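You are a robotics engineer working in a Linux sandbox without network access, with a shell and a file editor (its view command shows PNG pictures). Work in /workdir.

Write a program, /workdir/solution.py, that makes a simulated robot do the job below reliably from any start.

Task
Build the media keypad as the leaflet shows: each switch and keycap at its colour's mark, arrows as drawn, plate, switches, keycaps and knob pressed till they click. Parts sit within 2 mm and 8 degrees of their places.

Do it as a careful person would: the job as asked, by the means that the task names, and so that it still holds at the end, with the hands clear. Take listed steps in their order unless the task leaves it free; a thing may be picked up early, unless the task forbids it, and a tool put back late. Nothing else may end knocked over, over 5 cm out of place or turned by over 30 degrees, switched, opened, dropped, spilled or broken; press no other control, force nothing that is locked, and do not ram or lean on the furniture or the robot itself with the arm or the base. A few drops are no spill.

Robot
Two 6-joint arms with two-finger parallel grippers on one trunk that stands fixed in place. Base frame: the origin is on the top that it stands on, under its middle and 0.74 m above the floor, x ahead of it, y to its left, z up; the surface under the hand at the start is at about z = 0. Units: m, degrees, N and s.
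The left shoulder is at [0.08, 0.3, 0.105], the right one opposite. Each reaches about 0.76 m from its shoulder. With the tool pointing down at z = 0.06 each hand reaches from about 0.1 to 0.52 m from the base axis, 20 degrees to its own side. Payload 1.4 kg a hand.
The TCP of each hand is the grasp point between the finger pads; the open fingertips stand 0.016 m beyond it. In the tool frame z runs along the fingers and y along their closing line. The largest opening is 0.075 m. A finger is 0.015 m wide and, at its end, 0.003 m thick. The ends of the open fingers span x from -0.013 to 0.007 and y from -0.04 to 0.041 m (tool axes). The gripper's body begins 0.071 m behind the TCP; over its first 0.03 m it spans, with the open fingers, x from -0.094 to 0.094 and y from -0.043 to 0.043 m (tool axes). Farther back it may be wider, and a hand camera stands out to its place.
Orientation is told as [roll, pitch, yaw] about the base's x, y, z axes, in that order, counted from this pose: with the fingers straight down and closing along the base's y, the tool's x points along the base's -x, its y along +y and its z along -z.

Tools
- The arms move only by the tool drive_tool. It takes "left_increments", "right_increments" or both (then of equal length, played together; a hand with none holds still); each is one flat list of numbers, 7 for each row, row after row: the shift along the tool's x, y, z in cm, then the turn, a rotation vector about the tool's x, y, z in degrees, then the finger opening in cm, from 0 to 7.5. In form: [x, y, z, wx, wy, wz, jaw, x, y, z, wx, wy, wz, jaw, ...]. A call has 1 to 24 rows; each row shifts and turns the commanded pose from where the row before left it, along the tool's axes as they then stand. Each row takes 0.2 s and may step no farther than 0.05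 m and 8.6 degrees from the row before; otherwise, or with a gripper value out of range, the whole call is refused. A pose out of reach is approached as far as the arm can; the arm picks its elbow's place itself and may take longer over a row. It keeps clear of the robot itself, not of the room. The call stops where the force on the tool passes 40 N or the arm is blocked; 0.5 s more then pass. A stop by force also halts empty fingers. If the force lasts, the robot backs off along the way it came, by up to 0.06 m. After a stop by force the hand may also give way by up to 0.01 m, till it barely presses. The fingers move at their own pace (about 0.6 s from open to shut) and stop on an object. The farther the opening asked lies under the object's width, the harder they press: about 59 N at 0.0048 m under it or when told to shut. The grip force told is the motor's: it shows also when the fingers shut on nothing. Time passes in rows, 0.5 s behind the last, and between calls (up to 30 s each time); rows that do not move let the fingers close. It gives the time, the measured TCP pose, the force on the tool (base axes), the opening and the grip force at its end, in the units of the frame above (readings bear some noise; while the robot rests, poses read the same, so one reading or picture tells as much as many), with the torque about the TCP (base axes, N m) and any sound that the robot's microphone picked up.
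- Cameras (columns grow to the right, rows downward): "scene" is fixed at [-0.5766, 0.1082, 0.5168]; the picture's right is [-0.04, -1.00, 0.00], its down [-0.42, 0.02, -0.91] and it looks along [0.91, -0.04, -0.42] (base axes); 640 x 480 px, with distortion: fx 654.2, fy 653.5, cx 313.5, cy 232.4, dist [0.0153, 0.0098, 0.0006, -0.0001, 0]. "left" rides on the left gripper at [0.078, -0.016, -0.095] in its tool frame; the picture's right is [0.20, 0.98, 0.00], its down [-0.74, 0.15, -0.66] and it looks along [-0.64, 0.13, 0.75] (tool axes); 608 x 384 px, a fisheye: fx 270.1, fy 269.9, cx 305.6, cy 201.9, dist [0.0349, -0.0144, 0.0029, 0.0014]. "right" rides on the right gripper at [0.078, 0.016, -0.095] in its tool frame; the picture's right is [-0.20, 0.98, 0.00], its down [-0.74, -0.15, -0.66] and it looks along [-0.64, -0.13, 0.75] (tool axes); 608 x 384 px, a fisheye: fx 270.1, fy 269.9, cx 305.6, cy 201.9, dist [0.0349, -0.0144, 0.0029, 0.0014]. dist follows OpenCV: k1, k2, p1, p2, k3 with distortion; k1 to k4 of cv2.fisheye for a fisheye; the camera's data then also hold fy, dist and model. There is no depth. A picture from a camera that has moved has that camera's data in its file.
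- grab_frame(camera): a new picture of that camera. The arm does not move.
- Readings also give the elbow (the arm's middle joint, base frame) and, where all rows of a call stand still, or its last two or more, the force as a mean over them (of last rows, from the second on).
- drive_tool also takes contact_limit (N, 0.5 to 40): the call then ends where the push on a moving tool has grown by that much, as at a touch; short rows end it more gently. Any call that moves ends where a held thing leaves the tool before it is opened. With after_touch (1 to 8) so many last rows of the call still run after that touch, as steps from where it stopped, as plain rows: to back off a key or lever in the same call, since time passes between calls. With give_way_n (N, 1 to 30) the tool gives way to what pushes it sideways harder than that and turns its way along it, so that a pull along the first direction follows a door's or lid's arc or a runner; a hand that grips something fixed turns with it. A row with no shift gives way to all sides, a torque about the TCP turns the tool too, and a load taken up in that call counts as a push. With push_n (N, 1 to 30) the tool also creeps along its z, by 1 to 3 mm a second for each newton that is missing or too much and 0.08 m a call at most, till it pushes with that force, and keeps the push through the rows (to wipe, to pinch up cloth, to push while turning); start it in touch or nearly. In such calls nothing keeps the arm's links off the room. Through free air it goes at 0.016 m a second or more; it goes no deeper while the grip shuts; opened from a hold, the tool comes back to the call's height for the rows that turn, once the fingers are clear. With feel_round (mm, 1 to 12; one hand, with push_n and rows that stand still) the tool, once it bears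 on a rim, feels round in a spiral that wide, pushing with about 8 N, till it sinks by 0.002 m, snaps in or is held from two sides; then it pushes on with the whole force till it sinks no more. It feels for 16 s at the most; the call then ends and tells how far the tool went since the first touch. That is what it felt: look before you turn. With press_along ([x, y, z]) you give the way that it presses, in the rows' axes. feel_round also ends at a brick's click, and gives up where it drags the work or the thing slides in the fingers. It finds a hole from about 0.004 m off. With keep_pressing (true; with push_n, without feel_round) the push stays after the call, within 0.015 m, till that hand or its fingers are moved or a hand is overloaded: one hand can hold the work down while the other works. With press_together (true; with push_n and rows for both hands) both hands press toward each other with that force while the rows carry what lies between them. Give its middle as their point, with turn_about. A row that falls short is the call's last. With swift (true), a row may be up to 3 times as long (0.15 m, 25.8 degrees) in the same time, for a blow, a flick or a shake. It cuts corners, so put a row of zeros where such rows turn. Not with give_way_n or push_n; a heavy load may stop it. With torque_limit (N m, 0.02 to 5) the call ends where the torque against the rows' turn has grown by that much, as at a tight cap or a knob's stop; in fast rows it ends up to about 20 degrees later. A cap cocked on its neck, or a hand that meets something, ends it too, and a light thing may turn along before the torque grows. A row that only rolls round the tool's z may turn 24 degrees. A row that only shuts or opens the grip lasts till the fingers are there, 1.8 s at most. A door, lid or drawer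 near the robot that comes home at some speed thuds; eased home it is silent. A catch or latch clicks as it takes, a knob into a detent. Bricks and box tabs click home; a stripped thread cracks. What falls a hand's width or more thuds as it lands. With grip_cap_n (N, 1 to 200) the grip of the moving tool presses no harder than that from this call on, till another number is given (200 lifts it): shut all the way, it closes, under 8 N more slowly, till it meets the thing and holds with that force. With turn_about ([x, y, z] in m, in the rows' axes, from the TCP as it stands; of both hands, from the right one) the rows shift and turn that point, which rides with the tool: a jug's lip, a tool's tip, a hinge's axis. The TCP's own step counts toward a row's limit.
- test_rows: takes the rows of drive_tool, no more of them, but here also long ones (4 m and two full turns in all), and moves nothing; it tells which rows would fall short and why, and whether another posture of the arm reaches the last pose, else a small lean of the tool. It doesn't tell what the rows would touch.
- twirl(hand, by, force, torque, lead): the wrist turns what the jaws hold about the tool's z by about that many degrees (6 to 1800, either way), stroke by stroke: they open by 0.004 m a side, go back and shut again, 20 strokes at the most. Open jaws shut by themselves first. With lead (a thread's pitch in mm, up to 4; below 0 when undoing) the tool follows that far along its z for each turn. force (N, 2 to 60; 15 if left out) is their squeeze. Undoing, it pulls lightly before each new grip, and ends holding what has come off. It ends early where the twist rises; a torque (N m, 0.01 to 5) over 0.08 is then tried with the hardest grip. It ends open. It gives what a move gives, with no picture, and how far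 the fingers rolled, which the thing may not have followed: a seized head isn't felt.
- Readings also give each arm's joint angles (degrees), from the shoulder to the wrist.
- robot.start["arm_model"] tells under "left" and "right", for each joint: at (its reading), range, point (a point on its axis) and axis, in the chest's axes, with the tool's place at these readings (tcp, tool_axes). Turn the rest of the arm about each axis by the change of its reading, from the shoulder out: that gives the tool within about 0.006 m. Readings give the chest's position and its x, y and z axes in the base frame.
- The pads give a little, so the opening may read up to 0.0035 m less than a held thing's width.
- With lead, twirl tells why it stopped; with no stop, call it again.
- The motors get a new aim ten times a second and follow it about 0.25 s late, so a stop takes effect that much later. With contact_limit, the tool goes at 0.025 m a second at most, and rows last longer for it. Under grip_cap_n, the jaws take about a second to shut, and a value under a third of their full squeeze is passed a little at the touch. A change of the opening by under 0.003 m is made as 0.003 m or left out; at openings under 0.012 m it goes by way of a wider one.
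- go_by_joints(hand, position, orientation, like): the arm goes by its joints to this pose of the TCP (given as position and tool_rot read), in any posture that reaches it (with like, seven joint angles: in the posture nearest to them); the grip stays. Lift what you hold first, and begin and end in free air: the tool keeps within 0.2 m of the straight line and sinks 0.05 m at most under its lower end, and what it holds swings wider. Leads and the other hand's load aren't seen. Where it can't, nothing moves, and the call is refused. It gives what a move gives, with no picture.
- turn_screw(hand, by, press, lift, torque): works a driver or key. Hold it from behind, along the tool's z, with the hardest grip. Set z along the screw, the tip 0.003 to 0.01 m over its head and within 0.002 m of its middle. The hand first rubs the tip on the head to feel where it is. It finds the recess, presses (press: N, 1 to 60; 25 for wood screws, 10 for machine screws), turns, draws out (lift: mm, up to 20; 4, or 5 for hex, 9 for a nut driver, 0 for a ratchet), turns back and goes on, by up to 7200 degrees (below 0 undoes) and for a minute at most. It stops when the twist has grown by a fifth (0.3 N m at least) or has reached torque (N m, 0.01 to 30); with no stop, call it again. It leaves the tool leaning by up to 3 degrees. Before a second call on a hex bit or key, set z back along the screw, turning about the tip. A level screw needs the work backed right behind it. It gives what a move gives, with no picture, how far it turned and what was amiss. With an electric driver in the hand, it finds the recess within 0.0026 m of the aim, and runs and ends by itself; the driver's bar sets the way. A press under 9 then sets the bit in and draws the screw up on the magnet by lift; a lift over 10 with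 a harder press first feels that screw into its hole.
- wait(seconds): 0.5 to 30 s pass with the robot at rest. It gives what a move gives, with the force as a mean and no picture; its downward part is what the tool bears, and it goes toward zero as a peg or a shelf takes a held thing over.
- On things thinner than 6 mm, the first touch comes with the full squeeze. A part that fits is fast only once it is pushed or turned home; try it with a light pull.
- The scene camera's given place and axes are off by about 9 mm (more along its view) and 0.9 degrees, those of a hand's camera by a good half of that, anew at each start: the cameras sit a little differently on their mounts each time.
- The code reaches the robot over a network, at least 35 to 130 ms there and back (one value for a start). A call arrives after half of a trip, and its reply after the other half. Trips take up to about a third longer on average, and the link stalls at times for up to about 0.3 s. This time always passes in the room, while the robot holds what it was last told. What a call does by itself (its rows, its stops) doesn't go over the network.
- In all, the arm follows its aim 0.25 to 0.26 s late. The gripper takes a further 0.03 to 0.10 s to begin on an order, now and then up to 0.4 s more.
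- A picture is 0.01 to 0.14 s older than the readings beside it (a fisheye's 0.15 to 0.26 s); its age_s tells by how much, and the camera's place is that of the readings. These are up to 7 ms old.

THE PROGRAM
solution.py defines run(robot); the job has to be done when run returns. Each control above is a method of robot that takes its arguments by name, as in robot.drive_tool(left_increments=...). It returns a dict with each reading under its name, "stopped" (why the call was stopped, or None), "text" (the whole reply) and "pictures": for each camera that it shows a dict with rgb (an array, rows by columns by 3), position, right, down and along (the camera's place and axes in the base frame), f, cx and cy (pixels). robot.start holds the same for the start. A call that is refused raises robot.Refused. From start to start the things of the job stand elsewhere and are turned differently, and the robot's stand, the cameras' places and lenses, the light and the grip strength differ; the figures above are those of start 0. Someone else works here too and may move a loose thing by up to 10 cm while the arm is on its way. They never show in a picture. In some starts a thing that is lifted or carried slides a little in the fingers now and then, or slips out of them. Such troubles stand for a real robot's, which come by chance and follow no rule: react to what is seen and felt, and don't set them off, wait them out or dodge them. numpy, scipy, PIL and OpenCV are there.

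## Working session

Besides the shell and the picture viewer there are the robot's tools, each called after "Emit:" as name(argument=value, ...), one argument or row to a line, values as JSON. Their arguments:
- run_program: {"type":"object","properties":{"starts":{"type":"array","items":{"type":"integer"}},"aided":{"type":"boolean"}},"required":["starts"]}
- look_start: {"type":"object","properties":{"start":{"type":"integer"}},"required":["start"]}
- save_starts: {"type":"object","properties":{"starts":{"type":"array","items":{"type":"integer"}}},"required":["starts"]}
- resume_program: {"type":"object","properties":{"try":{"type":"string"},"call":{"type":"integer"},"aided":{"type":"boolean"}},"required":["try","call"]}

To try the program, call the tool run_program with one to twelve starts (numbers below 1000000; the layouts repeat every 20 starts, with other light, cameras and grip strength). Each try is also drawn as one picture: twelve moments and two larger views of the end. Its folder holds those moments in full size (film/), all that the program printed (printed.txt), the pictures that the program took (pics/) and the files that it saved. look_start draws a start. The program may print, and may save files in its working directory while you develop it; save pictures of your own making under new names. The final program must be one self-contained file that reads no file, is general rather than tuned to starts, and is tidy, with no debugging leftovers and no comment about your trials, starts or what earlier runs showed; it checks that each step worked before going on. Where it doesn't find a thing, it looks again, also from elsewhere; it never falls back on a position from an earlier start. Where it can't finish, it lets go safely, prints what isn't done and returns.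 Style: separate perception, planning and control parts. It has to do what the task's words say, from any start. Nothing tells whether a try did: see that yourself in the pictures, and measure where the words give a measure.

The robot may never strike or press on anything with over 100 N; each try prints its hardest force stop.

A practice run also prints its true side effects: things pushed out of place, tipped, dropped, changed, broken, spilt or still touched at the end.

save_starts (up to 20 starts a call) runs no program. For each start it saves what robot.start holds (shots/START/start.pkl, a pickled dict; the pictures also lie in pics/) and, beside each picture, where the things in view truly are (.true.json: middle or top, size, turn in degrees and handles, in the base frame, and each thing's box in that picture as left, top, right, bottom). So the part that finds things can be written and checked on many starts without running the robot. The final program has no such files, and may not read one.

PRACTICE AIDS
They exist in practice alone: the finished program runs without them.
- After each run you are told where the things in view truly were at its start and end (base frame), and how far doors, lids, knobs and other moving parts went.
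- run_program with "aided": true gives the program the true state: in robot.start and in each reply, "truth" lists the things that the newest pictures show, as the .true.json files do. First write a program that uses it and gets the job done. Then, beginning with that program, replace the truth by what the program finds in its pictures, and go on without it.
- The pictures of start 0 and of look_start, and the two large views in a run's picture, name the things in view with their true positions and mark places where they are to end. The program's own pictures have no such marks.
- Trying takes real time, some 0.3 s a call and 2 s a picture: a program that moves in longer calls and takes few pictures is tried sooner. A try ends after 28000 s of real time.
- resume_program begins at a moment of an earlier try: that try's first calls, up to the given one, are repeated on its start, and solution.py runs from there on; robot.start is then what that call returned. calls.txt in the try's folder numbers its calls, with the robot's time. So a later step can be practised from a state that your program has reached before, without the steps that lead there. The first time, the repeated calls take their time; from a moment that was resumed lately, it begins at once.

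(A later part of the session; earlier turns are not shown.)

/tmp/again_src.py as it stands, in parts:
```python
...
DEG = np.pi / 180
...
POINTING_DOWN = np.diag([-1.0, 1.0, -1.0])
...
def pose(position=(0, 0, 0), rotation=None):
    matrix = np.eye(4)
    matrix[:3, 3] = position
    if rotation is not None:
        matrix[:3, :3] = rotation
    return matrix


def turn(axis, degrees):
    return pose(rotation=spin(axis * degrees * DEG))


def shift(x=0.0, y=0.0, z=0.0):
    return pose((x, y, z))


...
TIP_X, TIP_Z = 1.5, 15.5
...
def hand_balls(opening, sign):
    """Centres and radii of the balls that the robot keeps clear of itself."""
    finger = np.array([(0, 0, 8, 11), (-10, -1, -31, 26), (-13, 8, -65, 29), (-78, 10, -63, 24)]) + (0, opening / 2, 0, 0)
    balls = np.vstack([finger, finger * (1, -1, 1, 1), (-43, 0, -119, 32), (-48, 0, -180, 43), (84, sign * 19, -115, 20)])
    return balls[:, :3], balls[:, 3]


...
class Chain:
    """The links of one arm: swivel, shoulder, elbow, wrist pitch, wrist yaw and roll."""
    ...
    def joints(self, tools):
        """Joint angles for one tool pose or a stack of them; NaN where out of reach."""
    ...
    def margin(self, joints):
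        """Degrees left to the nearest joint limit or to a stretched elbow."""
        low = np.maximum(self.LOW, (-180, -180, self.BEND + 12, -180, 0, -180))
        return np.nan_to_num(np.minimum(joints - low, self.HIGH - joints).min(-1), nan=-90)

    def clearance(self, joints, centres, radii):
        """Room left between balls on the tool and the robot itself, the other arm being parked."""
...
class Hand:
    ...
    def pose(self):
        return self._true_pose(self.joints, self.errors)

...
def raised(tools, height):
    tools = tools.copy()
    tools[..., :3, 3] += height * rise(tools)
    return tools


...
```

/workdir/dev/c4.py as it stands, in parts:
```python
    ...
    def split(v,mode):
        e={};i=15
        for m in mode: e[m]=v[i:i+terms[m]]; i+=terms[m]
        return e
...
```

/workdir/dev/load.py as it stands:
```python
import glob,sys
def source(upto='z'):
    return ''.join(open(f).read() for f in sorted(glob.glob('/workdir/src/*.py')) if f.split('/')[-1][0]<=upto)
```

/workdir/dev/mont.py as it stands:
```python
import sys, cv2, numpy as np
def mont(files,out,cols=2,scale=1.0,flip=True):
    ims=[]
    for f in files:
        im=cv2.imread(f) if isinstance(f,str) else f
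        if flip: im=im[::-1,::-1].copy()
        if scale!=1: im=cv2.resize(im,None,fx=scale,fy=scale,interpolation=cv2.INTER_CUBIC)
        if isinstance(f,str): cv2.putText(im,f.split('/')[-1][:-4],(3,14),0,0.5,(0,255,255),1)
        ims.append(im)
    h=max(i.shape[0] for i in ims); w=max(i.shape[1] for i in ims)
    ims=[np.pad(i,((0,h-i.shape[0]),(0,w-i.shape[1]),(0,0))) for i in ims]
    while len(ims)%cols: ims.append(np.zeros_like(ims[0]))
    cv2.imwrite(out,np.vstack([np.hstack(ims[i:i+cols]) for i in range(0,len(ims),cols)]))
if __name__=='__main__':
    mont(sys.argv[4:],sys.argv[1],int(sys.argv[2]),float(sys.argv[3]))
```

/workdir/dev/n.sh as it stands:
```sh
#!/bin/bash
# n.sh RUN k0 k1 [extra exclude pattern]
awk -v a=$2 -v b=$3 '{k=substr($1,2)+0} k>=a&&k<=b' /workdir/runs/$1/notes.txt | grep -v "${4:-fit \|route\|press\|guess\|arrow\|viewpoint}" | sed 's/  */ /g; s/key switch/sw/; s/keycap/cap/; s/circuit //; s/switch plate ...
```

```bash
cd /workdir/dev; cat > t_a.py <<'E'
from lead import *
np.set_printoptions(precision=0,suppress=True,linewidth=200)
ch=Chain('right'); c,ra=hand_balls(29,1)
def best(x,y,yaw,pitches,offs):
    T=np.array([shift(x,y,11.5)@turn(Z,yaw+q+o)@pose(rotation=POINTING_DOWN)@turn(Y,p)@shift(-TIP_X,0,2-TIP_Z) for q in (0,90,180,270) for p in pitches for o in offs])
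    out=[]
    for h in (0,40):
        J=ch.joints(raised(T,h)); m=ch.margin(J); cl=np.where(m>1,ch.clearance(np.nan_to_num(J),c,ra),-99); out.append(cl)
    return np.minimum(*out).max()
for name,P,O in (('<=30',(-30,-15,0,15,30),(0,)),('<=38',(-38,-30,-15,0,15,30,38),(0,)),('<=45',(-45,-30,-15,0,15,30,45),(0,)),('<=30,off',(-30,-15,0,15,30),(0,-25,25)),('<=38,off',(-38,-30,-15,0,15,30,38),(0,-25,25))):
    print(name)
    for r in (70,85,100,120,140):
        print(r,np.array([best(60+r*np.cos(-20*DEG),-300+r*np.sin(-20*DEG),yaw-20,P,O) for yaw in range(0,90,10)]))
E
python t_a.py
```

```text
<=30
70 [-20. -17. -11.  -5.   1.   1.  -5. -10. -15.]
85 [-9. -7.  1.  9. 15. 12.  6.  0. -5.]
100 [ 3.  5. 13. 22. 29. 23. 17. 11.  7.]
120 [20. 23. 31. 40. 44. 38. 31. 25. 23.]
140 [38. 41. 50. 59. 59. 52. 44. 41. 40.]
<=38
70 [-11. -15. -11.  -5.   3.   4.   0.  -3.  -7.]
85 [-1. -4.  1.  9. 17. 15. 11.  7.  3.]
100 [ 8.  5. 13. 22. 30. 26. 22. 17. 12.]
120 [21. 23. 31. 41. 45. 39. 34. 28. 23.]
140 [38. 41. 50. 60. 59. 52. 45. 41. 40.]
<=45
70 [ -5.  -8. -10.  -5.   4.   7.   5.   2.  -1.]
85 [ 4.  1.  1.  9. 18. 18. 14. 11.  7.]
100 [12.  9. 13. 22. 31. 27. 23. 19. 15.]
120 [22. 23. 31. 42. 44. 39. 34. 30. 25.]
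140 [38. 41. 50. 60. 59. 52. 44. 41. 40.]
<=30,off
70 [-7. -2.  3. -2.  1.  1. -2.  3. -2.]
85 [ 5. 12. 15.  9. 15. 12. 12. 15.  9.]
100 [17. 26. 26. 22. 29. 23. 26. 26. 20.]
120 [36. 45. 41. 40. 44. 38. 45. 41. 35.]
140 [54. 62. 55. 59. 59. 54. 62. 55. 48.]
<=38,off
70 [-2. -1.  6.  2.  3.  4.  0.  6.  2.]
85 [ 9. 13. 17. 13. 17. 15. 13. 17. 13.]
100 [19. 27. 28. 24. 30. 26. 27. 28. 24.]
120 [36. 46. 42. 41. 45. 39. 46. 42. 37.]
140 [55. 62. 55. 60. 59. 55. 62. 55. 48.]
```

```bash
cd /workdir; grep -n "HITCH" runs/020_start67/notes.txt | cut -c1-120 | head; tail -3 runs/020_start67/printed.txt; grep -n "yellow" runs/020_start67/notes.txt | grep -v "fit " | sed 's/  */ /g' | cut -c1-190 | tail -50
```

```text
205:[277 345] HITCH the yellow key switch slipped out of the fingers
Trying again: the yellow key switch slipped out of the fingers.
Not finished, since the yellow key switch is not to be found. Not mounted: yellow key switch, green key switch, blue key switch, purple key switch, red keycap, yellow keycap, green keycap, blue keycap, purple keycap, volume knob.
cpu 76 calls 573
44:[71 106] guess yellow [379. 146.] a178 d205 switch 0.79 s0.94 y70 t2; switch 0.79 s0.95 y-20 t2; switch 0.80 s0.95 y70 t2; switch 0.81 s0.89 y160 t2;
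45:[71 106] FOUND yellow key switch [377.9 146.1 0.6] yaw 70 tilt 2 | true [378. 146. 9.] yaw -20 tilt 0
108:[132 177] guess yellow [194. -23.] a349 d204 keycap 0.29 s0.99 y-96 t2; keycap 0.30 s0.99 y-96 t2; keycap 0.41 s0.88 y85 t3; keycap 0.43 s0.79 y79 t11;
109:[132 177] FOUND yellow keycap [190.4 -24.6 0.2] yaw -96 tilt 2 | true [190. -25. 6.] yaw -96 tilt 0
185:[253 315] leg yellow key switch left cost 7.95 1.69 tilt 30.0 to [430.7 -79.64 14.47] SEAT
192:[259 326] guess yellow [377. 145.] a166 d160 switch 0.64 s0.99 y70 t3; switch 0.65 s0.90 y-111 t1; switch 0.65 s0.98 y69 t2; switch 0.65 s0.97 y-19 t3;
195:[269 336] GRIP yellow key switch 14.3 [ 0.47 0.21 -0.68]
200:[272 338] HELD yellow key switch 14.3 [-1.5 0. -0.2 0.3 -1.9 0.8]
201:[272 338] leg yellow key switch left cost 6.3 0.0 tilt 28.05 to [430.86 -79.44 14.46] SEAT
205:[277 345] HITCH the yellow key switch slipped out of the fingers
216:[286 359] guess yellow [418. 78.] a61 d203 switch 1.97 s0.51 y-28 t107; switch 2.22 s0.50 y-117 t103; switch 2.62 s0.48 y165 t97; switch 3.92 s0.40 y-77 t97;
221:[290 364] guess yellow [420. 80.] a50 d168 switch 1.88 s0.64 y-64 t120; switch 1.89 s0.73 y-70 t122; switch 2.33 s0.64 y-172 t116; keycap 4.13 s0.37 y11 t100;
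227:[294 369] arrow yellow keycap d239 f0.66 [0.97 0.33 0.94 0.36]
267:[356 471] arrow yellow keycap d237 f0.68 [0.98 0.4 0.95 0.41]
272:[356 471] guess yellow [420. 79.] a86 d179 switch 1.34 s0.99 y-79 t136; keycap 2.30 s0.52 y-167 t94; keycap 2.30 s0.52 y2 t94; keycap 2.34 s0.49 y13 t94;
284:[368 487] guess yellow [421. 80.] a78 d162 switch 2.23 s0.55 y-20 t92; switch 2.63 s0.50 y59 t101; switch 2.70 s0.41 y-141 t105; switch 2.79 s0.46 y118 t107;
309:[416 575] guess yellow [420. 80.] a75 d177 switch 1.99 s0.57 y-81 t120; keycap 2.65 s0.43 y-6 t96; keycap 2.68 s0.44 y174 t96; keycap 2.68 s0.45 y-38 t95;
319:[424 586] guess yellow [418. 79.] a83 d193 switch 1.27 s0.74 y-66 t128; switch 1.95 s0.47 y-76 t109; switch 2.33 s0.59 y-167 t98; switch 3.47 s0.60 y-86 t96;
357:[486 694] guess yellow [418. 78.] a67 d171 switch 1.57 s0.71 y-61 t121; switch 1.95 s0.62 y-57 t117; switch 2.49 s0.59 y178 t107; switch 3.49 s0.46 y166 t104;
424:[565 827] arrow yellow keycap d239 f0.64 [0.97 0.37 0.94 0.37]
```

```bash
cd /workdir/dev; cat > t_a.py <<'E'
import pickle,glob,collections
seen=collections.defaultdict(set)
for f in sorted(glob.glob('/workdir/runs/0*/rec.pkl')):
    try: L=pickle.load(open(f,'rb'))
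    except Exception as e: continue
    for name,kw,d in L:
        for t in d.get('truth',[]) or []:
            n=t['name']
            if any(w in n for w in('key switch','keycap','knob')) and t['tilt']>8 and t['foot_top_z'][0]<0.004:
                seen[(n.split()[-1],t['tilt'],round(t['centre'][2]*1000))].add(f.split('/')[-2][:3]+'_'+f.split('start')[-1].split('/')[0])
for k in sorted(seen): print(k,sorted(seen[k])[:6])
E
python t_a.py; ls ../runs | wc -l; df -h /workdir | tail -1
```

```text
('keycap', 180, 6) ['011_4']
('switch', 13, 9) ['013_12']
('switch', 14, 14) ['020_72']
('switch', 15, 9) ['018_45']
('switch', 15, 10) ['018_42']
('switch', 26, 9) ['016_7']
('switch', 28, 9) ['018_42', '019_53']
('switch', 29, 9) ['019_42']
('switch', 30, 8) ['016_7']
('switch', 30, 9) ['020_71']
('switch', 31, 8) ['016_7', '018_42', '018_45', '019_42', '019_53', '019_56']
('switch', 31, 9) ['019_53', '019_56', '019_57', '020_53', '020_65', '020_73']
('switch', 31, 10) ['020_56']
('switch', 31, 11) ['020_53']
('switch', 31, 12) ['020_65', '020_71']
('switch', 32, 11) ['016_7']
('switch', 32, 14) ['019_42', '020_73']
('switch', 33, 9) ['016_7']
('switch', 33, 11) ['020_73']
('switch', 33, 12) ['019_53']
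('switch', 33, 14) ['019_53']
('switch', 38, 9) ['019_56']
('switch', 38, 12) ['019_56']
('switch', 47, 10) ['018_42']
('switch', 48, 9) ['016_7']
('switch', 50, 9) ['018_42', '020_48']
('switch', 53, 9) ['020_48']
('switch', 78, 8) ['018_42', '019_57']
('switch', 78, 9) ['018_42']
('switch', 80, 8) ['020_65']
('switch', 86, 8) ['018_42', '019_57']
('switch', 96, 8) ['019_42']
('switch', 98, 8) ['019_42', '020_65', '020_73']
('switch', 98, 9) ['019_53', '020_53', '020_71']
('switch', 99, 8) ['016_7', '018_42', '018_53', '019_42', '019_53', '020_53']
('switch', 99, 9) ['020_65']
('switch', 99, 12) ['020_65']
('switch', 100, 10) ['020_71']
('switch', 102, 9) ['020_71']
('switch', 137, 8) ['020_67']
('switch', 139, 10) ['019_42']
71
/dev/vda        252G  7.7G   74G  10% /
```

```bash
cd /workdir; for r in 48 69 72; do echo == $r; k=$(grep "leg volume knob" runs/020_start$r/notes.txt | head -1 | sed 's/^\[\([0-9]*\).*/\1/'); dev/n.sh 020_start$r $k $((k+75)) "route\|press\|guess\|arrow\|viewpoint\|fit keypad\|fit.*cap\|fit.*sw" | head -42; done
```

```text
== 48
[659 821] SEATED purple cap (True, True) [-0.5 0.1 -0.1 0.5 1. 0.7] [ 365. -107. 34.] yaw 15 tilt 0
[659 821] leg volume knob right cost 1.51 0.0 tilt 0.0 to [392.29 -99.47 23.84] SEAT
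[664 827] fit volume knob len 129 sup 0.84 like 0.00 m 2.9 
[667 830] fit volume knob len 153 sup 0.86 like 0.00 m 8.5 
[670 833] fit volume knob len 156 sup 0.75 like 0.00 m 4.3 
[670 833] fit volume knob len 155 sup 0.76 like 0.00 m 1.6 r0.13
[673 836] GRIP volume knob 20.6 [ 0.02 -0.45 -0.18]
[676 839] fit volume knob len 121 sup 0.87 like 0.00 m 0.5 
[676 839] HELD volume knob 20.6 [ 0.3 0.1 -0.2 -0.5 0.7 0.2]
[676 839] leg volume knob right cost 1.51 0.0 tilt 0.81 to [392.7 -99.41 23.83] SEAT
[680 844] fit volume knob len 110 sup 0.87 like 0.00 m 0.9 
[683 847] fit volume knob len 113 sup 0.72 like 0.00 m 3.5 
[683 847] fit volume knob len 120 sup 0.77 like 0.00 m 2.8 r0.13
[683 847] fit volume knob len 124 sup 0.92 like 0.00 m 10.4 r0.20
[683 847] fit volume knob len 105 sup 0.78 like 0.00 m 13.2 r0.20
[683 847] fit volume knob len 110 sup 0.91 like 0.00 m 16.6 r0.22
[683 847] fit volume knob len 104 sup 0.86 like 0.00 m 22.2 r0.22
[683 847] HITCH the volume knob has turned in the fingers
[683 847] leg volume knob right cost 13.13 0.0 tilt 14.7 to [392.66 -99.36 23.83] SEAT
[688 854] fit volume knob len 114 sup 0.79 like 0.00 m 2.7 
[688 854] fit volume knob len 113 sup 0.78 like 0.00 m 1.1 r0.13
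[691 856] fit volume knob len 108 sup 0.68 like 0.00 m 2.5 
[691 856] fit volume knob len 107 sup 0.71 like 0.00 m 3.2 r0.13
[691 856] fit volume knob len 116 sup 0.70 like 0.00 m 5.1 r0.20
[691 856] fit volume knob len 126 sup 0.80 like 0.00 m 6.8 r0.20
[691 856] fit volume knob len 102 sup 0.70 like 0.00 m 9.0 r0.22
[691 856] fit volume knob len 106 sup 0.78 like 0.00 m 16.9 r0.22
[694 859] fit volume knob len 97 sup 0.70 like 0.00 m 4.4 
[694 859] fit volume knob len 102 sup 0.80 like 0.00 m 3.7 r0.13
[694 859] fit volume knob len 107 sup 0.77 like 0.00 m 8.2 r0.20
[694 859] fit volume knob len 122 sup 0.77 like 0.00 m 13.0 r0.20
[694 859] fit volume knob len 89 sup 0.66 like 0.00 m 14.4 r0.22
[694 859] fit volume knob len 101 sup 0.81 like 0.00 m 25.2 r0.22
[697 864] TRY volume knob [0. 0.] False [-0.2 1.8 12.7 -0.3 1.6 -0.2] F [-0.4 -2. 5.5]
[700 866] fit volume knob len 97 sup 0.82 like 0.00 m 1.9 
[700 866] fit volume knob len 112 sup 0.80 like 0.00 m 9.7 r0.13
[705 874] TRY volume knob [0. 0.] False [ 0.2 1.3 12.9 0.7 0.8 0.2] F [-0.5 -1.7 6.5]
[708 876] fit volume knob len 102 sup 0.70 like 0.00 m 0.9 
[708 876] fit volume knob len 107 sup 0.70 like 0.00 m 9.9 r0.13
[708 876] fit volume knob len 98 sup 0.66 like 0.00 m 5.6 r0.20
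[708 876] fit volume knob len 111 sup 0.75 like 0.00 m 15.1 r0.20
[708 876] fit volume knob len 120 sup 0.62 like 0.00 m 16.7 r0.22
== 69
[590 670] SEATED purple cap (True, True) [ 0.2 0.6 0.7 -0.5 0.2 -0.6] [316. 62. 34.] yaw -148 tilt 0
[590 670] leg volume knob right cost 2.27 0.0 tilt 0.0 to [301.03 87.28 24.41] SEAT
[596 679] fit volume knob len 125 sup 0.93 like 0.00 m 2.7 
[599 682] fit volume knob len 143 sup 0.94 like 0.00 m 0.2 
[602 683] fit volume knob len 157 sup 0.92 like 0.00 m 1.6 
[604 686] GRIP volume knob 20.4 [ 0.51 -0.18 -0.1 ]
[607 688] fit volume knob len 105 sup 0.90 like 0.00 m 1.3 
[607 688] HELD volume knob 20.4 [ 0.3 0.1 0.1 -0.9 -0.6 0.2]
[607 688] leg volume knob right cost 1.86 0.0 tilt 1.12 to [300.93 86.5 24.48] SEAT
[611 695] fit volume knob len 112 sup 0.95 like 0.00 m 2.1 
[614 697] fit volume knob len 104 sup 0.92 like 0.00 m 4.0 
[617 699] fit volume knob len 93 sup 0.85 like 0.00 m 28.0 
[617 699] fit volume knob len 89 sup 0.95 like 0.00 m 6.3 r0.13
[617 699] HITCH the volume knob has turned in the fingers
[617 699] leg volume knob right cost 2.51 0.0 tilt 7.23 to [301.4 86.57 24.4 ] SEAT
[622 705] fit volume knob len 92 sup 1.00 like 0.00 m 40.3 
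[622 705] fit volume knob len 95 sup 1.00 like 0.00 m 6.1 r0.13
[625 707] fit volume knob len 87 sup 0.83 like 0.00 m 0.9 
[628 709] fit volume knob len 84 sup 0.95 like 0.00 m 48.4 
[628 709] fit volume knob len 84 sup 0.95 like 0.00 m 6.4 r0.13
[631 711] fit volume knob len 84 sup 0.94 like 0.00 m 5.9 
[634 713] fit volume knob len 90 sup 0.89 like 0.00 m 1.9 
[637 718] TRY volume knob [0. 0.] False [-0.4 0. 8.2 -0.1 0.3 0.1] F [0.8 1.4 5.8]
[640 719] fit volume knob len 94 sup 1.00 like 0.00 m 1.2 
[643 721] fit volume knob len 94 sup 0.95 like 0.00 m 2.1 
[646 723] fit volume knob len 98 sup 0.97 like 0.00 m 0.9 
[652 732] TRY volume knob [0. 0.] True [-1. 2.1 7.5 1.3 0.2 -0.4] F [0.1 0.4 4.8]
[660 741] TEXT stopped in row 3 (right hand): the arm was blocked; the commanded pose is now the measured one stops so far: 1 | stopped in row 3 (right hand): the arm was
[664 743] fit volume knob len 53 sup 0.63 like 0.00 m 25.8 
[664 743] fit volume knob len 75 sup 0.87 like 0.00 m 33.2 r0.13
[664 743] fit volume knob len 61 sup 0.82 like 0.00 m 24.2 r0.20
[664 743] fit volume knob len 85 sup 0.69 like 0.00 m 23.6 r0.20
[664 743] fit volume knob len 100 sup 0.64 like 0.00 m 46.5 r0.22
[664 743] fit volume knob len 91 sup 0.75 like 0.00 m 45.1 r0.22
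== 72
[763 868] SEATED purple cap (True, True) [-0.4 0. -0.9 -0.4 1.8 -0.6] [348. 115. 34.] yaw 142 tilt 0
[763 868] leg volume knob left cost 2.55 1.5 tilt 0.0 to [328.58 91.32 24.96] SEAT
[768 874] fit volume knob len 120 sup 0.84 like 0.00 m 6.6 
[771 877] fit volume knob len 137 sup 0.88 like 0.00 m 3.1 
[774 879] fit volume knob len 148 sup 0.81 like 0.00 m 11.4 
[774 879] fit volume knob len 154 sup 0.81 like 0.00 m 1.9 r0.13
[779 885] GRIP volume knob 20.7 [ 0.27 -0.03 -0.31]
[782 887] fit volume knob len 99 sup 0.88 like 0.00 m 3.7 
[782 887] HELD volume knob 20.7 [-0.2 -0.1 -1.1 0.5 -0.5 -0. ]
[782 887] leg volume knob left cost 1.28 0.0 tilt 0.69 to [328.03 90.94 24.89] SEAT
[787 893] fit volume knob len 107 sup 0.97 like 0.00 m 1.3 
[790 895] fit volume knob len 107 sup 0.90 like 0.00 m 1.4 
[793 898] fit volume knob len 92 sup 0.74 like 0.00 m 23.5 
[793 898] fit volume knob len 99 sup 0.91 like 0.00 m 8.1 r0.13
[796 900] fit volume knob len 88 sup 0.85 like 0.00 m 1.8 
[796 900] HITCH the volume knob has turned in the fingers
[796 900] leg volume knob left cost 1.01 0.0 tilt 5.1 to [328.11 91. 24.88] SEAT
[802 910] fit volume knob len 91 sup 0.86 like 0.00 m 53.7 
[802 910] fit volume knob len 89 sup 0.79 like 0.00 m 7.9 r0.13
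[802 910] fit volume knob len 92 sup 0.76 like 0.00 m 9.7 r0.20
[802 910] fit volume knob len 106 sup 0.76 like 0.00 m 15.2 r0.20
[802 910] fit volume knob len 107 sup 0.72 like 0.00 m 19.9 r0.22
[802 910] fit volume knob len 109 sup 0.80 like 0.00 m 33.8 r0.22
[805 913] fit volume knob len 97 sup 0.89 like 0.00 m 10.4 
[808 915] fit volume knob len 95 sup 0.90 like 0.00 m 21.7 
[808 915] fit volume knob len 93 sup 0.95 like 0.00 m 3.1 r0.13
[811 917] fit volume knob len 85 sup 0.72 like 0.00 m 1.5 
[811 917] fit volume knob len 86 sup 0.84 like 0.00 m 0.4 r0.13
[811 917] fit volume knob len 89 sup 0.76 like 0.00 m 2.4 r0.20
[811 917] fit volume knob len 85 sup 0.78 like 0.00 m 7.8 r0.20
[811 917] fit volume knob len 95 sup 0.74 like 0.00 m 5.6 r0.22
[811 917] fit volume knob len 92 sup 0.75 like 0.00 m 25.4 r0.22
[813 921] TRY volume knob [0. 0.] False [ 0.1 -0.4 7.8 -1.2 0.6 0.2] F [-0.9 1.5 6.6]
[816 923] fit volume knob len 85 sup 0.78 like 0.00 m 3.1 
[816 923] fit volume knob len 85 sup 0.85 like 0.00 m 1.1 r0.13
[819 925] fit volume knob len 84 sup 0.79 like 0.00 m 1.5 
[819 925] fit volume knob len 85 sup 0.80 like 0.00 m 0.3 r0.13
[828 937] TRY volume knob [0. 0.] True [ 0.3 0.3 7.5 -2.1 -0.2 -0. ] F [-1.8 0.8 5.8]
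```

```bash
cd /workdir/dev; cat ag2.py; cat > t_a.py <<'E'
import sys,pickle,cv2,numpy as np
from mont import mont
ims=[]
for run,ks in (('48',(676,683,694,708)),('69',(607,617,628,646)),('72',(782,793,802,819))):
    L=pickle.load(open(f'/workdir/runs/020_start{run}/rec.pkl','rb'))
    for k in ks:
        for c,p in L[k][2]['pictures'].items():
            im=cv2.imdecode(p['rgb'],-1)[:,:,::-1][::-1,::-1]
            u=300+(-8 if c=='left' else 8)
            im=im[150:280,u-70:u+70].astype(np.float32); im=np.uint8(255*(im/255)**0.6)
            im=cv2.resize(im,None,fx=2.8,fy=2.8,interpolation=cv2.INTER_CUBIC); cv2.putText(im,f'{run} {k} {c}',(3,14),0,.5,(0,255,255),1); ims.append(im)
mont(ims,'/workdir/v/a.png',4,1,flip=False)
E
python t_a.py
```

```text
"""last fit of a part at each k: python ag2.py RUN name k..."""
import sys
from again import *
run,name,ks=sys.argv[1],sys.argv[2],list(map(int,sys.argv[3:]))
N=again(run,max(ks)); ims=[]
for k in ks:
    mine=[f for f in N['FITS'] if f[0]==k and name in f[1]]
    if not mine: continue
    v=mine[-1][2]; u,w=v.project(N['apply'](mine[-1][3].pose,[0,0,8])).astype(int).clip(0,(607,383))
    for dots in (0,1):
        im=N['show'](v,[mine[-1][3]] if dots else [],4,(u-40,w-40,u+40,w+40)); cv2.putText(im,f'{k} {mine[-1][3].support:.2f}',(3,14),0,.5,(0,255,255),1); ims.append(im)
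N['tile'](ims,'/workdir/v/a.png',4)
```

View /workdir/v/a.png

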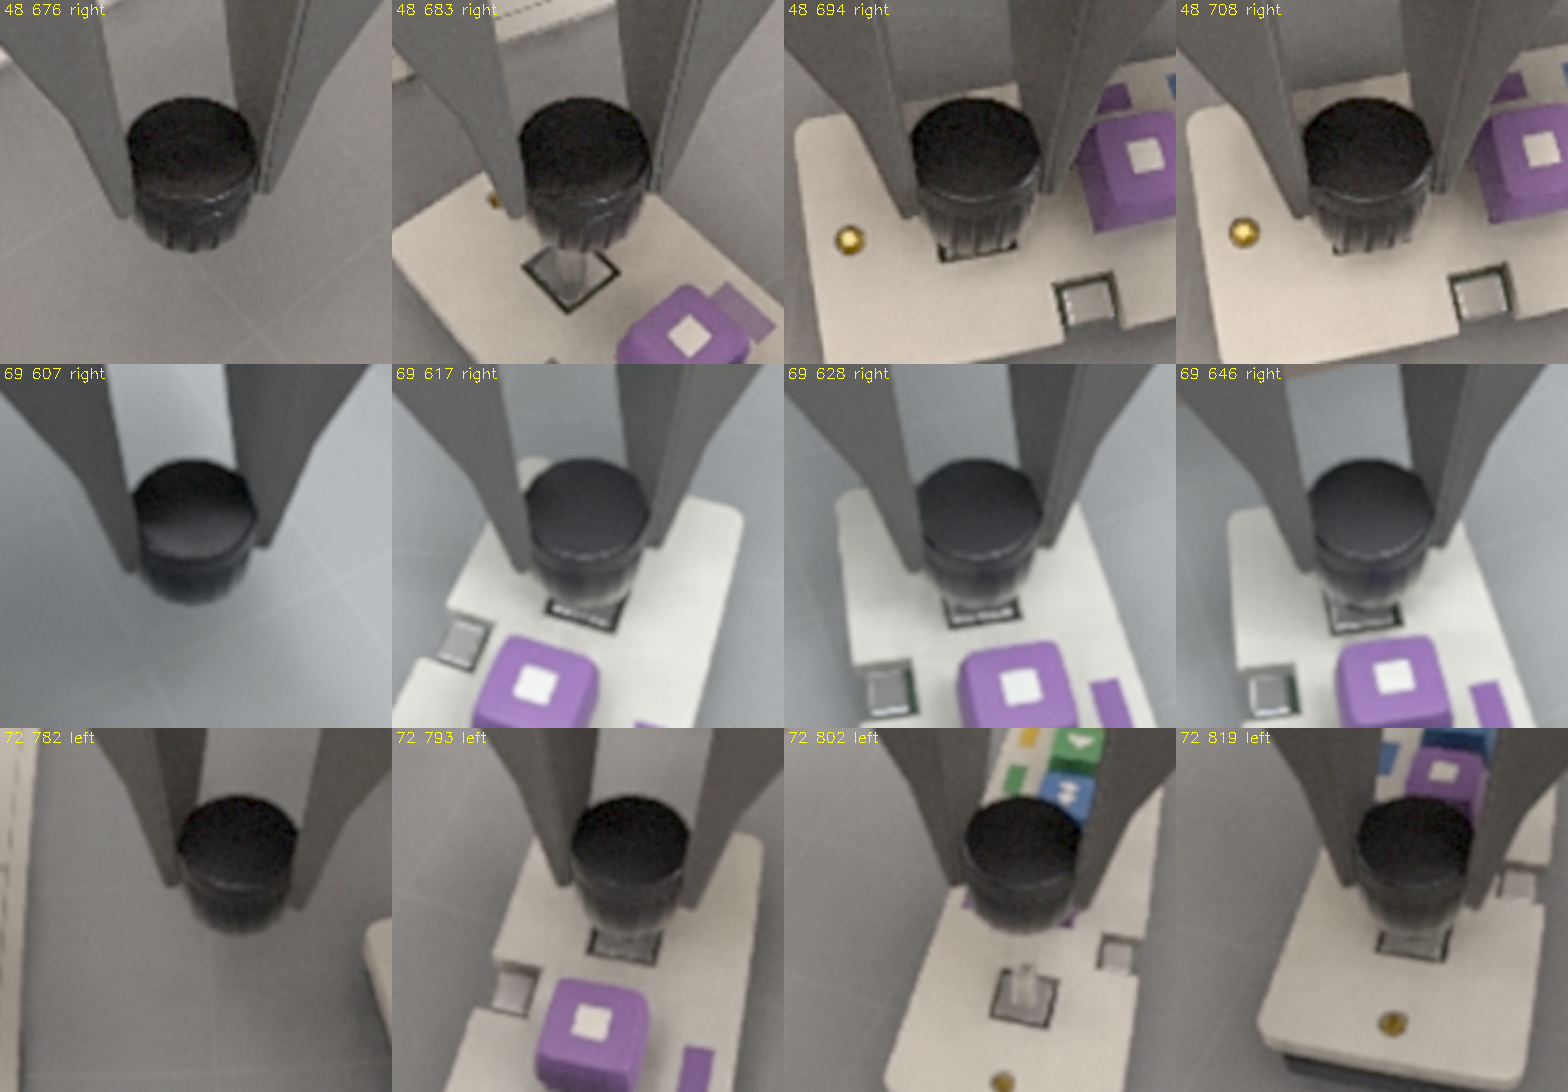

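```bash
cd /workdir; cp -r src src_020; cat dev/ed.py; sed -n 95,190p src/a_geometry.py; cat dev/hooks.py | head -120; grep -h "slipped" runs/0*/printed.txt | sort | uniq -c; ls runs | wc -l
```

```text
def edit(name,*pairs):
    p='/workdir/src/'+name; s=open(p).read()
    for a,b in pairs:
        assert s.count(a)==1,(name,s.count(a),a[:70])
        s=s.replace(a,b)
    open(p,'w').write(s)
def between(name,start,end,new):
    p='/workdir/src/'+name; s=open(p).read()
    assert s.count(start)==1,(start,s.count(start)); i=s.index(start); j=s.index(end,i)
    open(p,'w').write(s[:i]+new+s[j:])
    return vectors / (np.linalg.norm(vectors, axis=-1, keepdims=True) + 1e-12)


def spread(shifts, turns):
    """Covariance of a twist from its standard deviations in mm and degrees."""
    return np.diag(np.r_[np.ones(3) * shifts, np.ones(3) * turns * DEG] ** 2)


def ramp(values, low, high):
    """Rises from 0 at low to 1 at high."""
    return np.clip((values - low) / (high - low), 0, 1)


def tilt(frames):
    """Angle between the vertical and the z axis of a frame, or of each of a stack of them."""
    return np.arccos(frames[..., 2, 2].clip(-1, 1)) / DEG


def distance_to_segment(points, start, end):
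    along = end - start
    share = (((points - start) * along).sum(-1, keepdims=True) / (along * along).sum(-1, keepdims=True)).clip(0, 1)
    return np.linalg.norm(points - start - share * along, axis=-1)


class Solid:
    """A convex body of one tone, with convex holes through it. With no step its edges are not looked for."""

    def __init__(self, tone, vertices, holes=(), step=1.5):
        self.tone, self.step = tone, step
        self.vertices = np.array(vertices, float)
        self.holes = [Solid(tone, hole, step=step and min(step, 2.5)) for hole in holes]
        self.centre = self.vertices.mean(0)
        self.radius = np.linalg.norm(self.vertices - self.centre, axis=1).max()
        hull = ConvexHull(self.vertices)
        self.planes = hull.equations[np.unique(hull.equations.round(4), axis=0, return_index=True)[1]]
        edges = [np.delete(hull.simplices[face], corner)
                 for face, neighbours in enumerate(hull.neighbors)
                 for corner, other in enumerate(neighbours)
                 if other > face and hull.equations[face, :3] @ hull.equations[other, :3] < 0.9999]
        self.samples = self._sample(np.array(edges), step)

    def placed(self, frame, step):
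        return Solid(self.tone, apply(frame, self.vertices), [apply(frame, hole.vertices) for hole in self.holes], step)

    def _sample(self, edges, step):
        """Points along the edges, as the edge's two vertices, the share of the way and the count."""
        lengths = np.linalg.norm(self.vertices[edges[:, 1]] - self.vertices[edges[:, 0]], axis=1)
        counts = (np.maximum(1, np.round(lengths / (step or 1))) * (lengths > 0.3) * bool(step)).astype(int)
        shares = np.array([(k + 0.5) / n for n in counts for k in range(n)])
        return (*np.repeat(edges, counts, axis=0).T, shares, np.repeat(counts, counts))

    def edge_points(self):
        """Points on all edges, and the piece of edge that each stands for."""
        first, second, shares, counts = self.samples
        along = self.vertices[second] - self.vertices[first]
        own = (self.vertices[first] + shares[:, None] * along, along / counts[:, None])
        return [np.vstack(part) for part in zip(own, *(hole.edge_points() for hole in self.holes))]

    def _span(self, eye, rays):
        slope = rays @ self.planes[:, :3].T
        slope[slope == 0] = 1e-12
        reach = -(self.planes[:, :3] @ eye + self.planes[:, 3]) / slope
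        return np.where(slope < 0, reach, 0).max(1), np.where(slope > 0, reach, np.inf).min(1)

    def depth(self, eye, rays):
        """How far each ray goes till it meets the solid; infinite where it misses."""
        depth = np.full(len(rays), np.inf)
        offset = self.centre - eye
        near = np.flatnonzero(offset @ offset - (rays @ offset) ** 2 < self.radius ** 2)
        if len(near):
            enter, leave = self._span(eye, rays[near])
            for hole in self.holes:
                start, end = hole._span(eye, rays[near])
                enter = np.where((start <= enter + 1e-4) & (enter < end), end + 1e-4, enter)
            depth[near] = np.where(enter < leave, enter, np.inf)
        return depth


def ring(radius, z, x=0.0, y=0.0, sides=16):
    angles = np.arange(sides) * 2 * np.pi / sides
    radius = radius / np.cos(np.pi / sides) ** (2 / 3)
    return np.c_[x + radius * np.cos(angles), y + radius * np.sin(angles), np.full(sides, z)]


def rectangle(half_x, half_y, z, x=0.0, y=0.0, corner=0.0):
    """Outline of a level rectangle with rounded corners."""
    angles = np.array([0, 45, 90]) * DEG if corner else np.zeros(1)
    quarter = np.c_[half_x + corner * (np.cos(angles) - 1), half_y + corner * (np.sin(angles) - 1)]
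    outline = np.vstack([quarter * signs for signs in itertools.product((1, -1), repeat=2)])
    return np.c_[outline + (x, y), np.full(len(outline), z)]


def prism(outline, height):
    return np.vstack([outline, outline + height * Z])


import pickle as _pk, time as _time
np.set_printoptions(suppress=True,linewidth=200,precision=2)
TRUTH={}
class Recorder:
    def __init__(s,robot):
        s.robot=robot; s.start=robot.start; s.Refused=robot.Refused; s.log=[('start',{},s.strip(robot.start))]; s.now=0
        s.offline=getattr(robot,'offline',False) is True
        s.out=None if s.offline else open('notes.txt','w')
        TRUTH.update({t['name']:t for t in robot.start.get('truth') or []})
    def strip(s,d):
        d=dict(d)
        if d.get('pictures'): d['pictures']={c:{**p,'rgb':cv2.imencode('.png',p['rgb'])[1]} for c,p in d['pictures'].items()}
        return d
    def __getattr__(s,name):
        def call(**kw):
            try: d=getattr(s.robot,name)(**kw)
            except s.Refused as e:
                s.log.append((name,kw,{'refused':str(e)})); note('REFUSED',name,str(e)[:200]); raise
            s.log.append((name,kw,d if s.offline else s.strip(d))); s.now=d.get('time',s.now); return d
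        return call
    def save(s):
        if not s.offline: _pk.dump(s.log,open('rec.pkl','wb')); s.out.close()
REC=[None]; QUIET=[0]
def note(*a):
    r=REC[0]
    if r and len(r.log)<=QUIET[0]: return
    print('[%d %.0f]'%(len(r.log)-1,r.now) if r else '',*[round(float(x),2) if isinstance(x,(float,np.floating)) else x for x in a],file=r.out if r else None,flush=True)
SEEN=set()
def note_reply(arm,d):
    extra=[l for l in d['text'].split('\n') if l.strip() and not l.startswith(('time','left_','right_','chest','left joints','right joints','truth','No picture'))]
    extra=[l for l in extra if not('so far' in l and (l in SEEN or SEEN.add(l)))]
    if extra or d['stopped']: note('TEXT',d['stopped'],' | '.join(extra)[:400])
def note_picture(arm,d):
    TRUTH.update({t['name']:t for t in d.get('truth') or []})
def run(robot):
    import traceback
    REC[0]=r=Recorder(robot); t0=_time.process_time()
    try: main(r)
    except Exception:
        if r.offline: raise
        print(traceback.format_exc()[-1500:])
    finally: r.save(); print('cpu',round(_time.process_time()-t0),'calls',len(r.log))
FITS=[]
def note_fit(hand,view,part,fit,m,rarity=0):
    r=REC[0]
    if r and r.offline: FITS.append((len(r.log)-1,part.name,view,fit,m))
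    note('   fit',part.name,'len %.0f sup %.2f like %.2f m %.1f'%(fit.length,fit.support,getattr(fit,"likeness",0),m),"r%.2f"%rarity if rarity else "")
JOB=[None]; GUESSES=[]
def tr(n):
    t=TRUTH.get(n); return t and '%s yaw %d tilt %d'%(np.round(np.array(t['centre'])*1000),t['yaw'],t.get('tilt',0))
def yaw_of(f): return np.degrees(np.arctan2(f[1,0],f[0,0]))
def note_found(part): note('FOUND',part.name,part.pose[:3,3].round(1),'yaw %.0f tilt %.0f'%(yaw_of(part.pose),tilt(part.pose)),'| true',tr(part.name))
def note_guesses(look,blob,results):
    r=REC[0]
    if r and r.offline: GUESSES.append((len(r.log)-1,look,blob,results))
    note('   guess',blob and '%s %s a%.0f d%.0f'%(blob.tone,blob.at(8)[:2].round(),blob.area,blob.distance),*['%s %.2f s%.2f y%.0f t%.0f;'%(p.name.split()[-1],f,ft.support,yaw_of(look.camera@ft.pose),tilt(look.camera@ft.pose)) for f,p,ft in results[:4]])
def tw(t): return np.r_[t[:3],t[3:]/DEG].round(1)
def note_held(leg,part): note('HELD',part.name,leg.arm.opening,tw(twist_between(inverse(leg.grasp),part.frame)))
def note_try(job,leg,part,offset,entered): note('TRY',part.name,offset.round(1),entered,tw(twist_between(leg.seat,inverse(job.keypad.pose)@part.pose)),'F',leg.arm.force)
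def note_seated(part,seen,miss): note('SEATED',part.name,seen,tw(miss),tr(part.name))
ARROWS=[]
def note_arrow(part,distance,facing,scores):
    ARROWS.append((part.name,distance,facing,scores)); note('   arrow',part.name,'d%.0f f%.2f'%(distance,facing),np.round(scores,2))
def note_leaflet(l,best): note('LEAFLET',l.frame is not None and (l.frame[:2,3].round(),round(yaw_of(l.frame)),'centre',apply(l.frame,(96,0,0))[:2].round()),best,'| true',tr('leaflet'))
      3 Trying again: the circuit board slipped out of the fingers.
      2 Trying again: the red key switch slipped out of the fingers.
      2 Trying again: the switch plate slipped out of the fingers.
      3 Trying again: the yellow key switch slipped out of the fingers.
      1 Trying again: the yellow keycap slipped out of the fingers.
71
```

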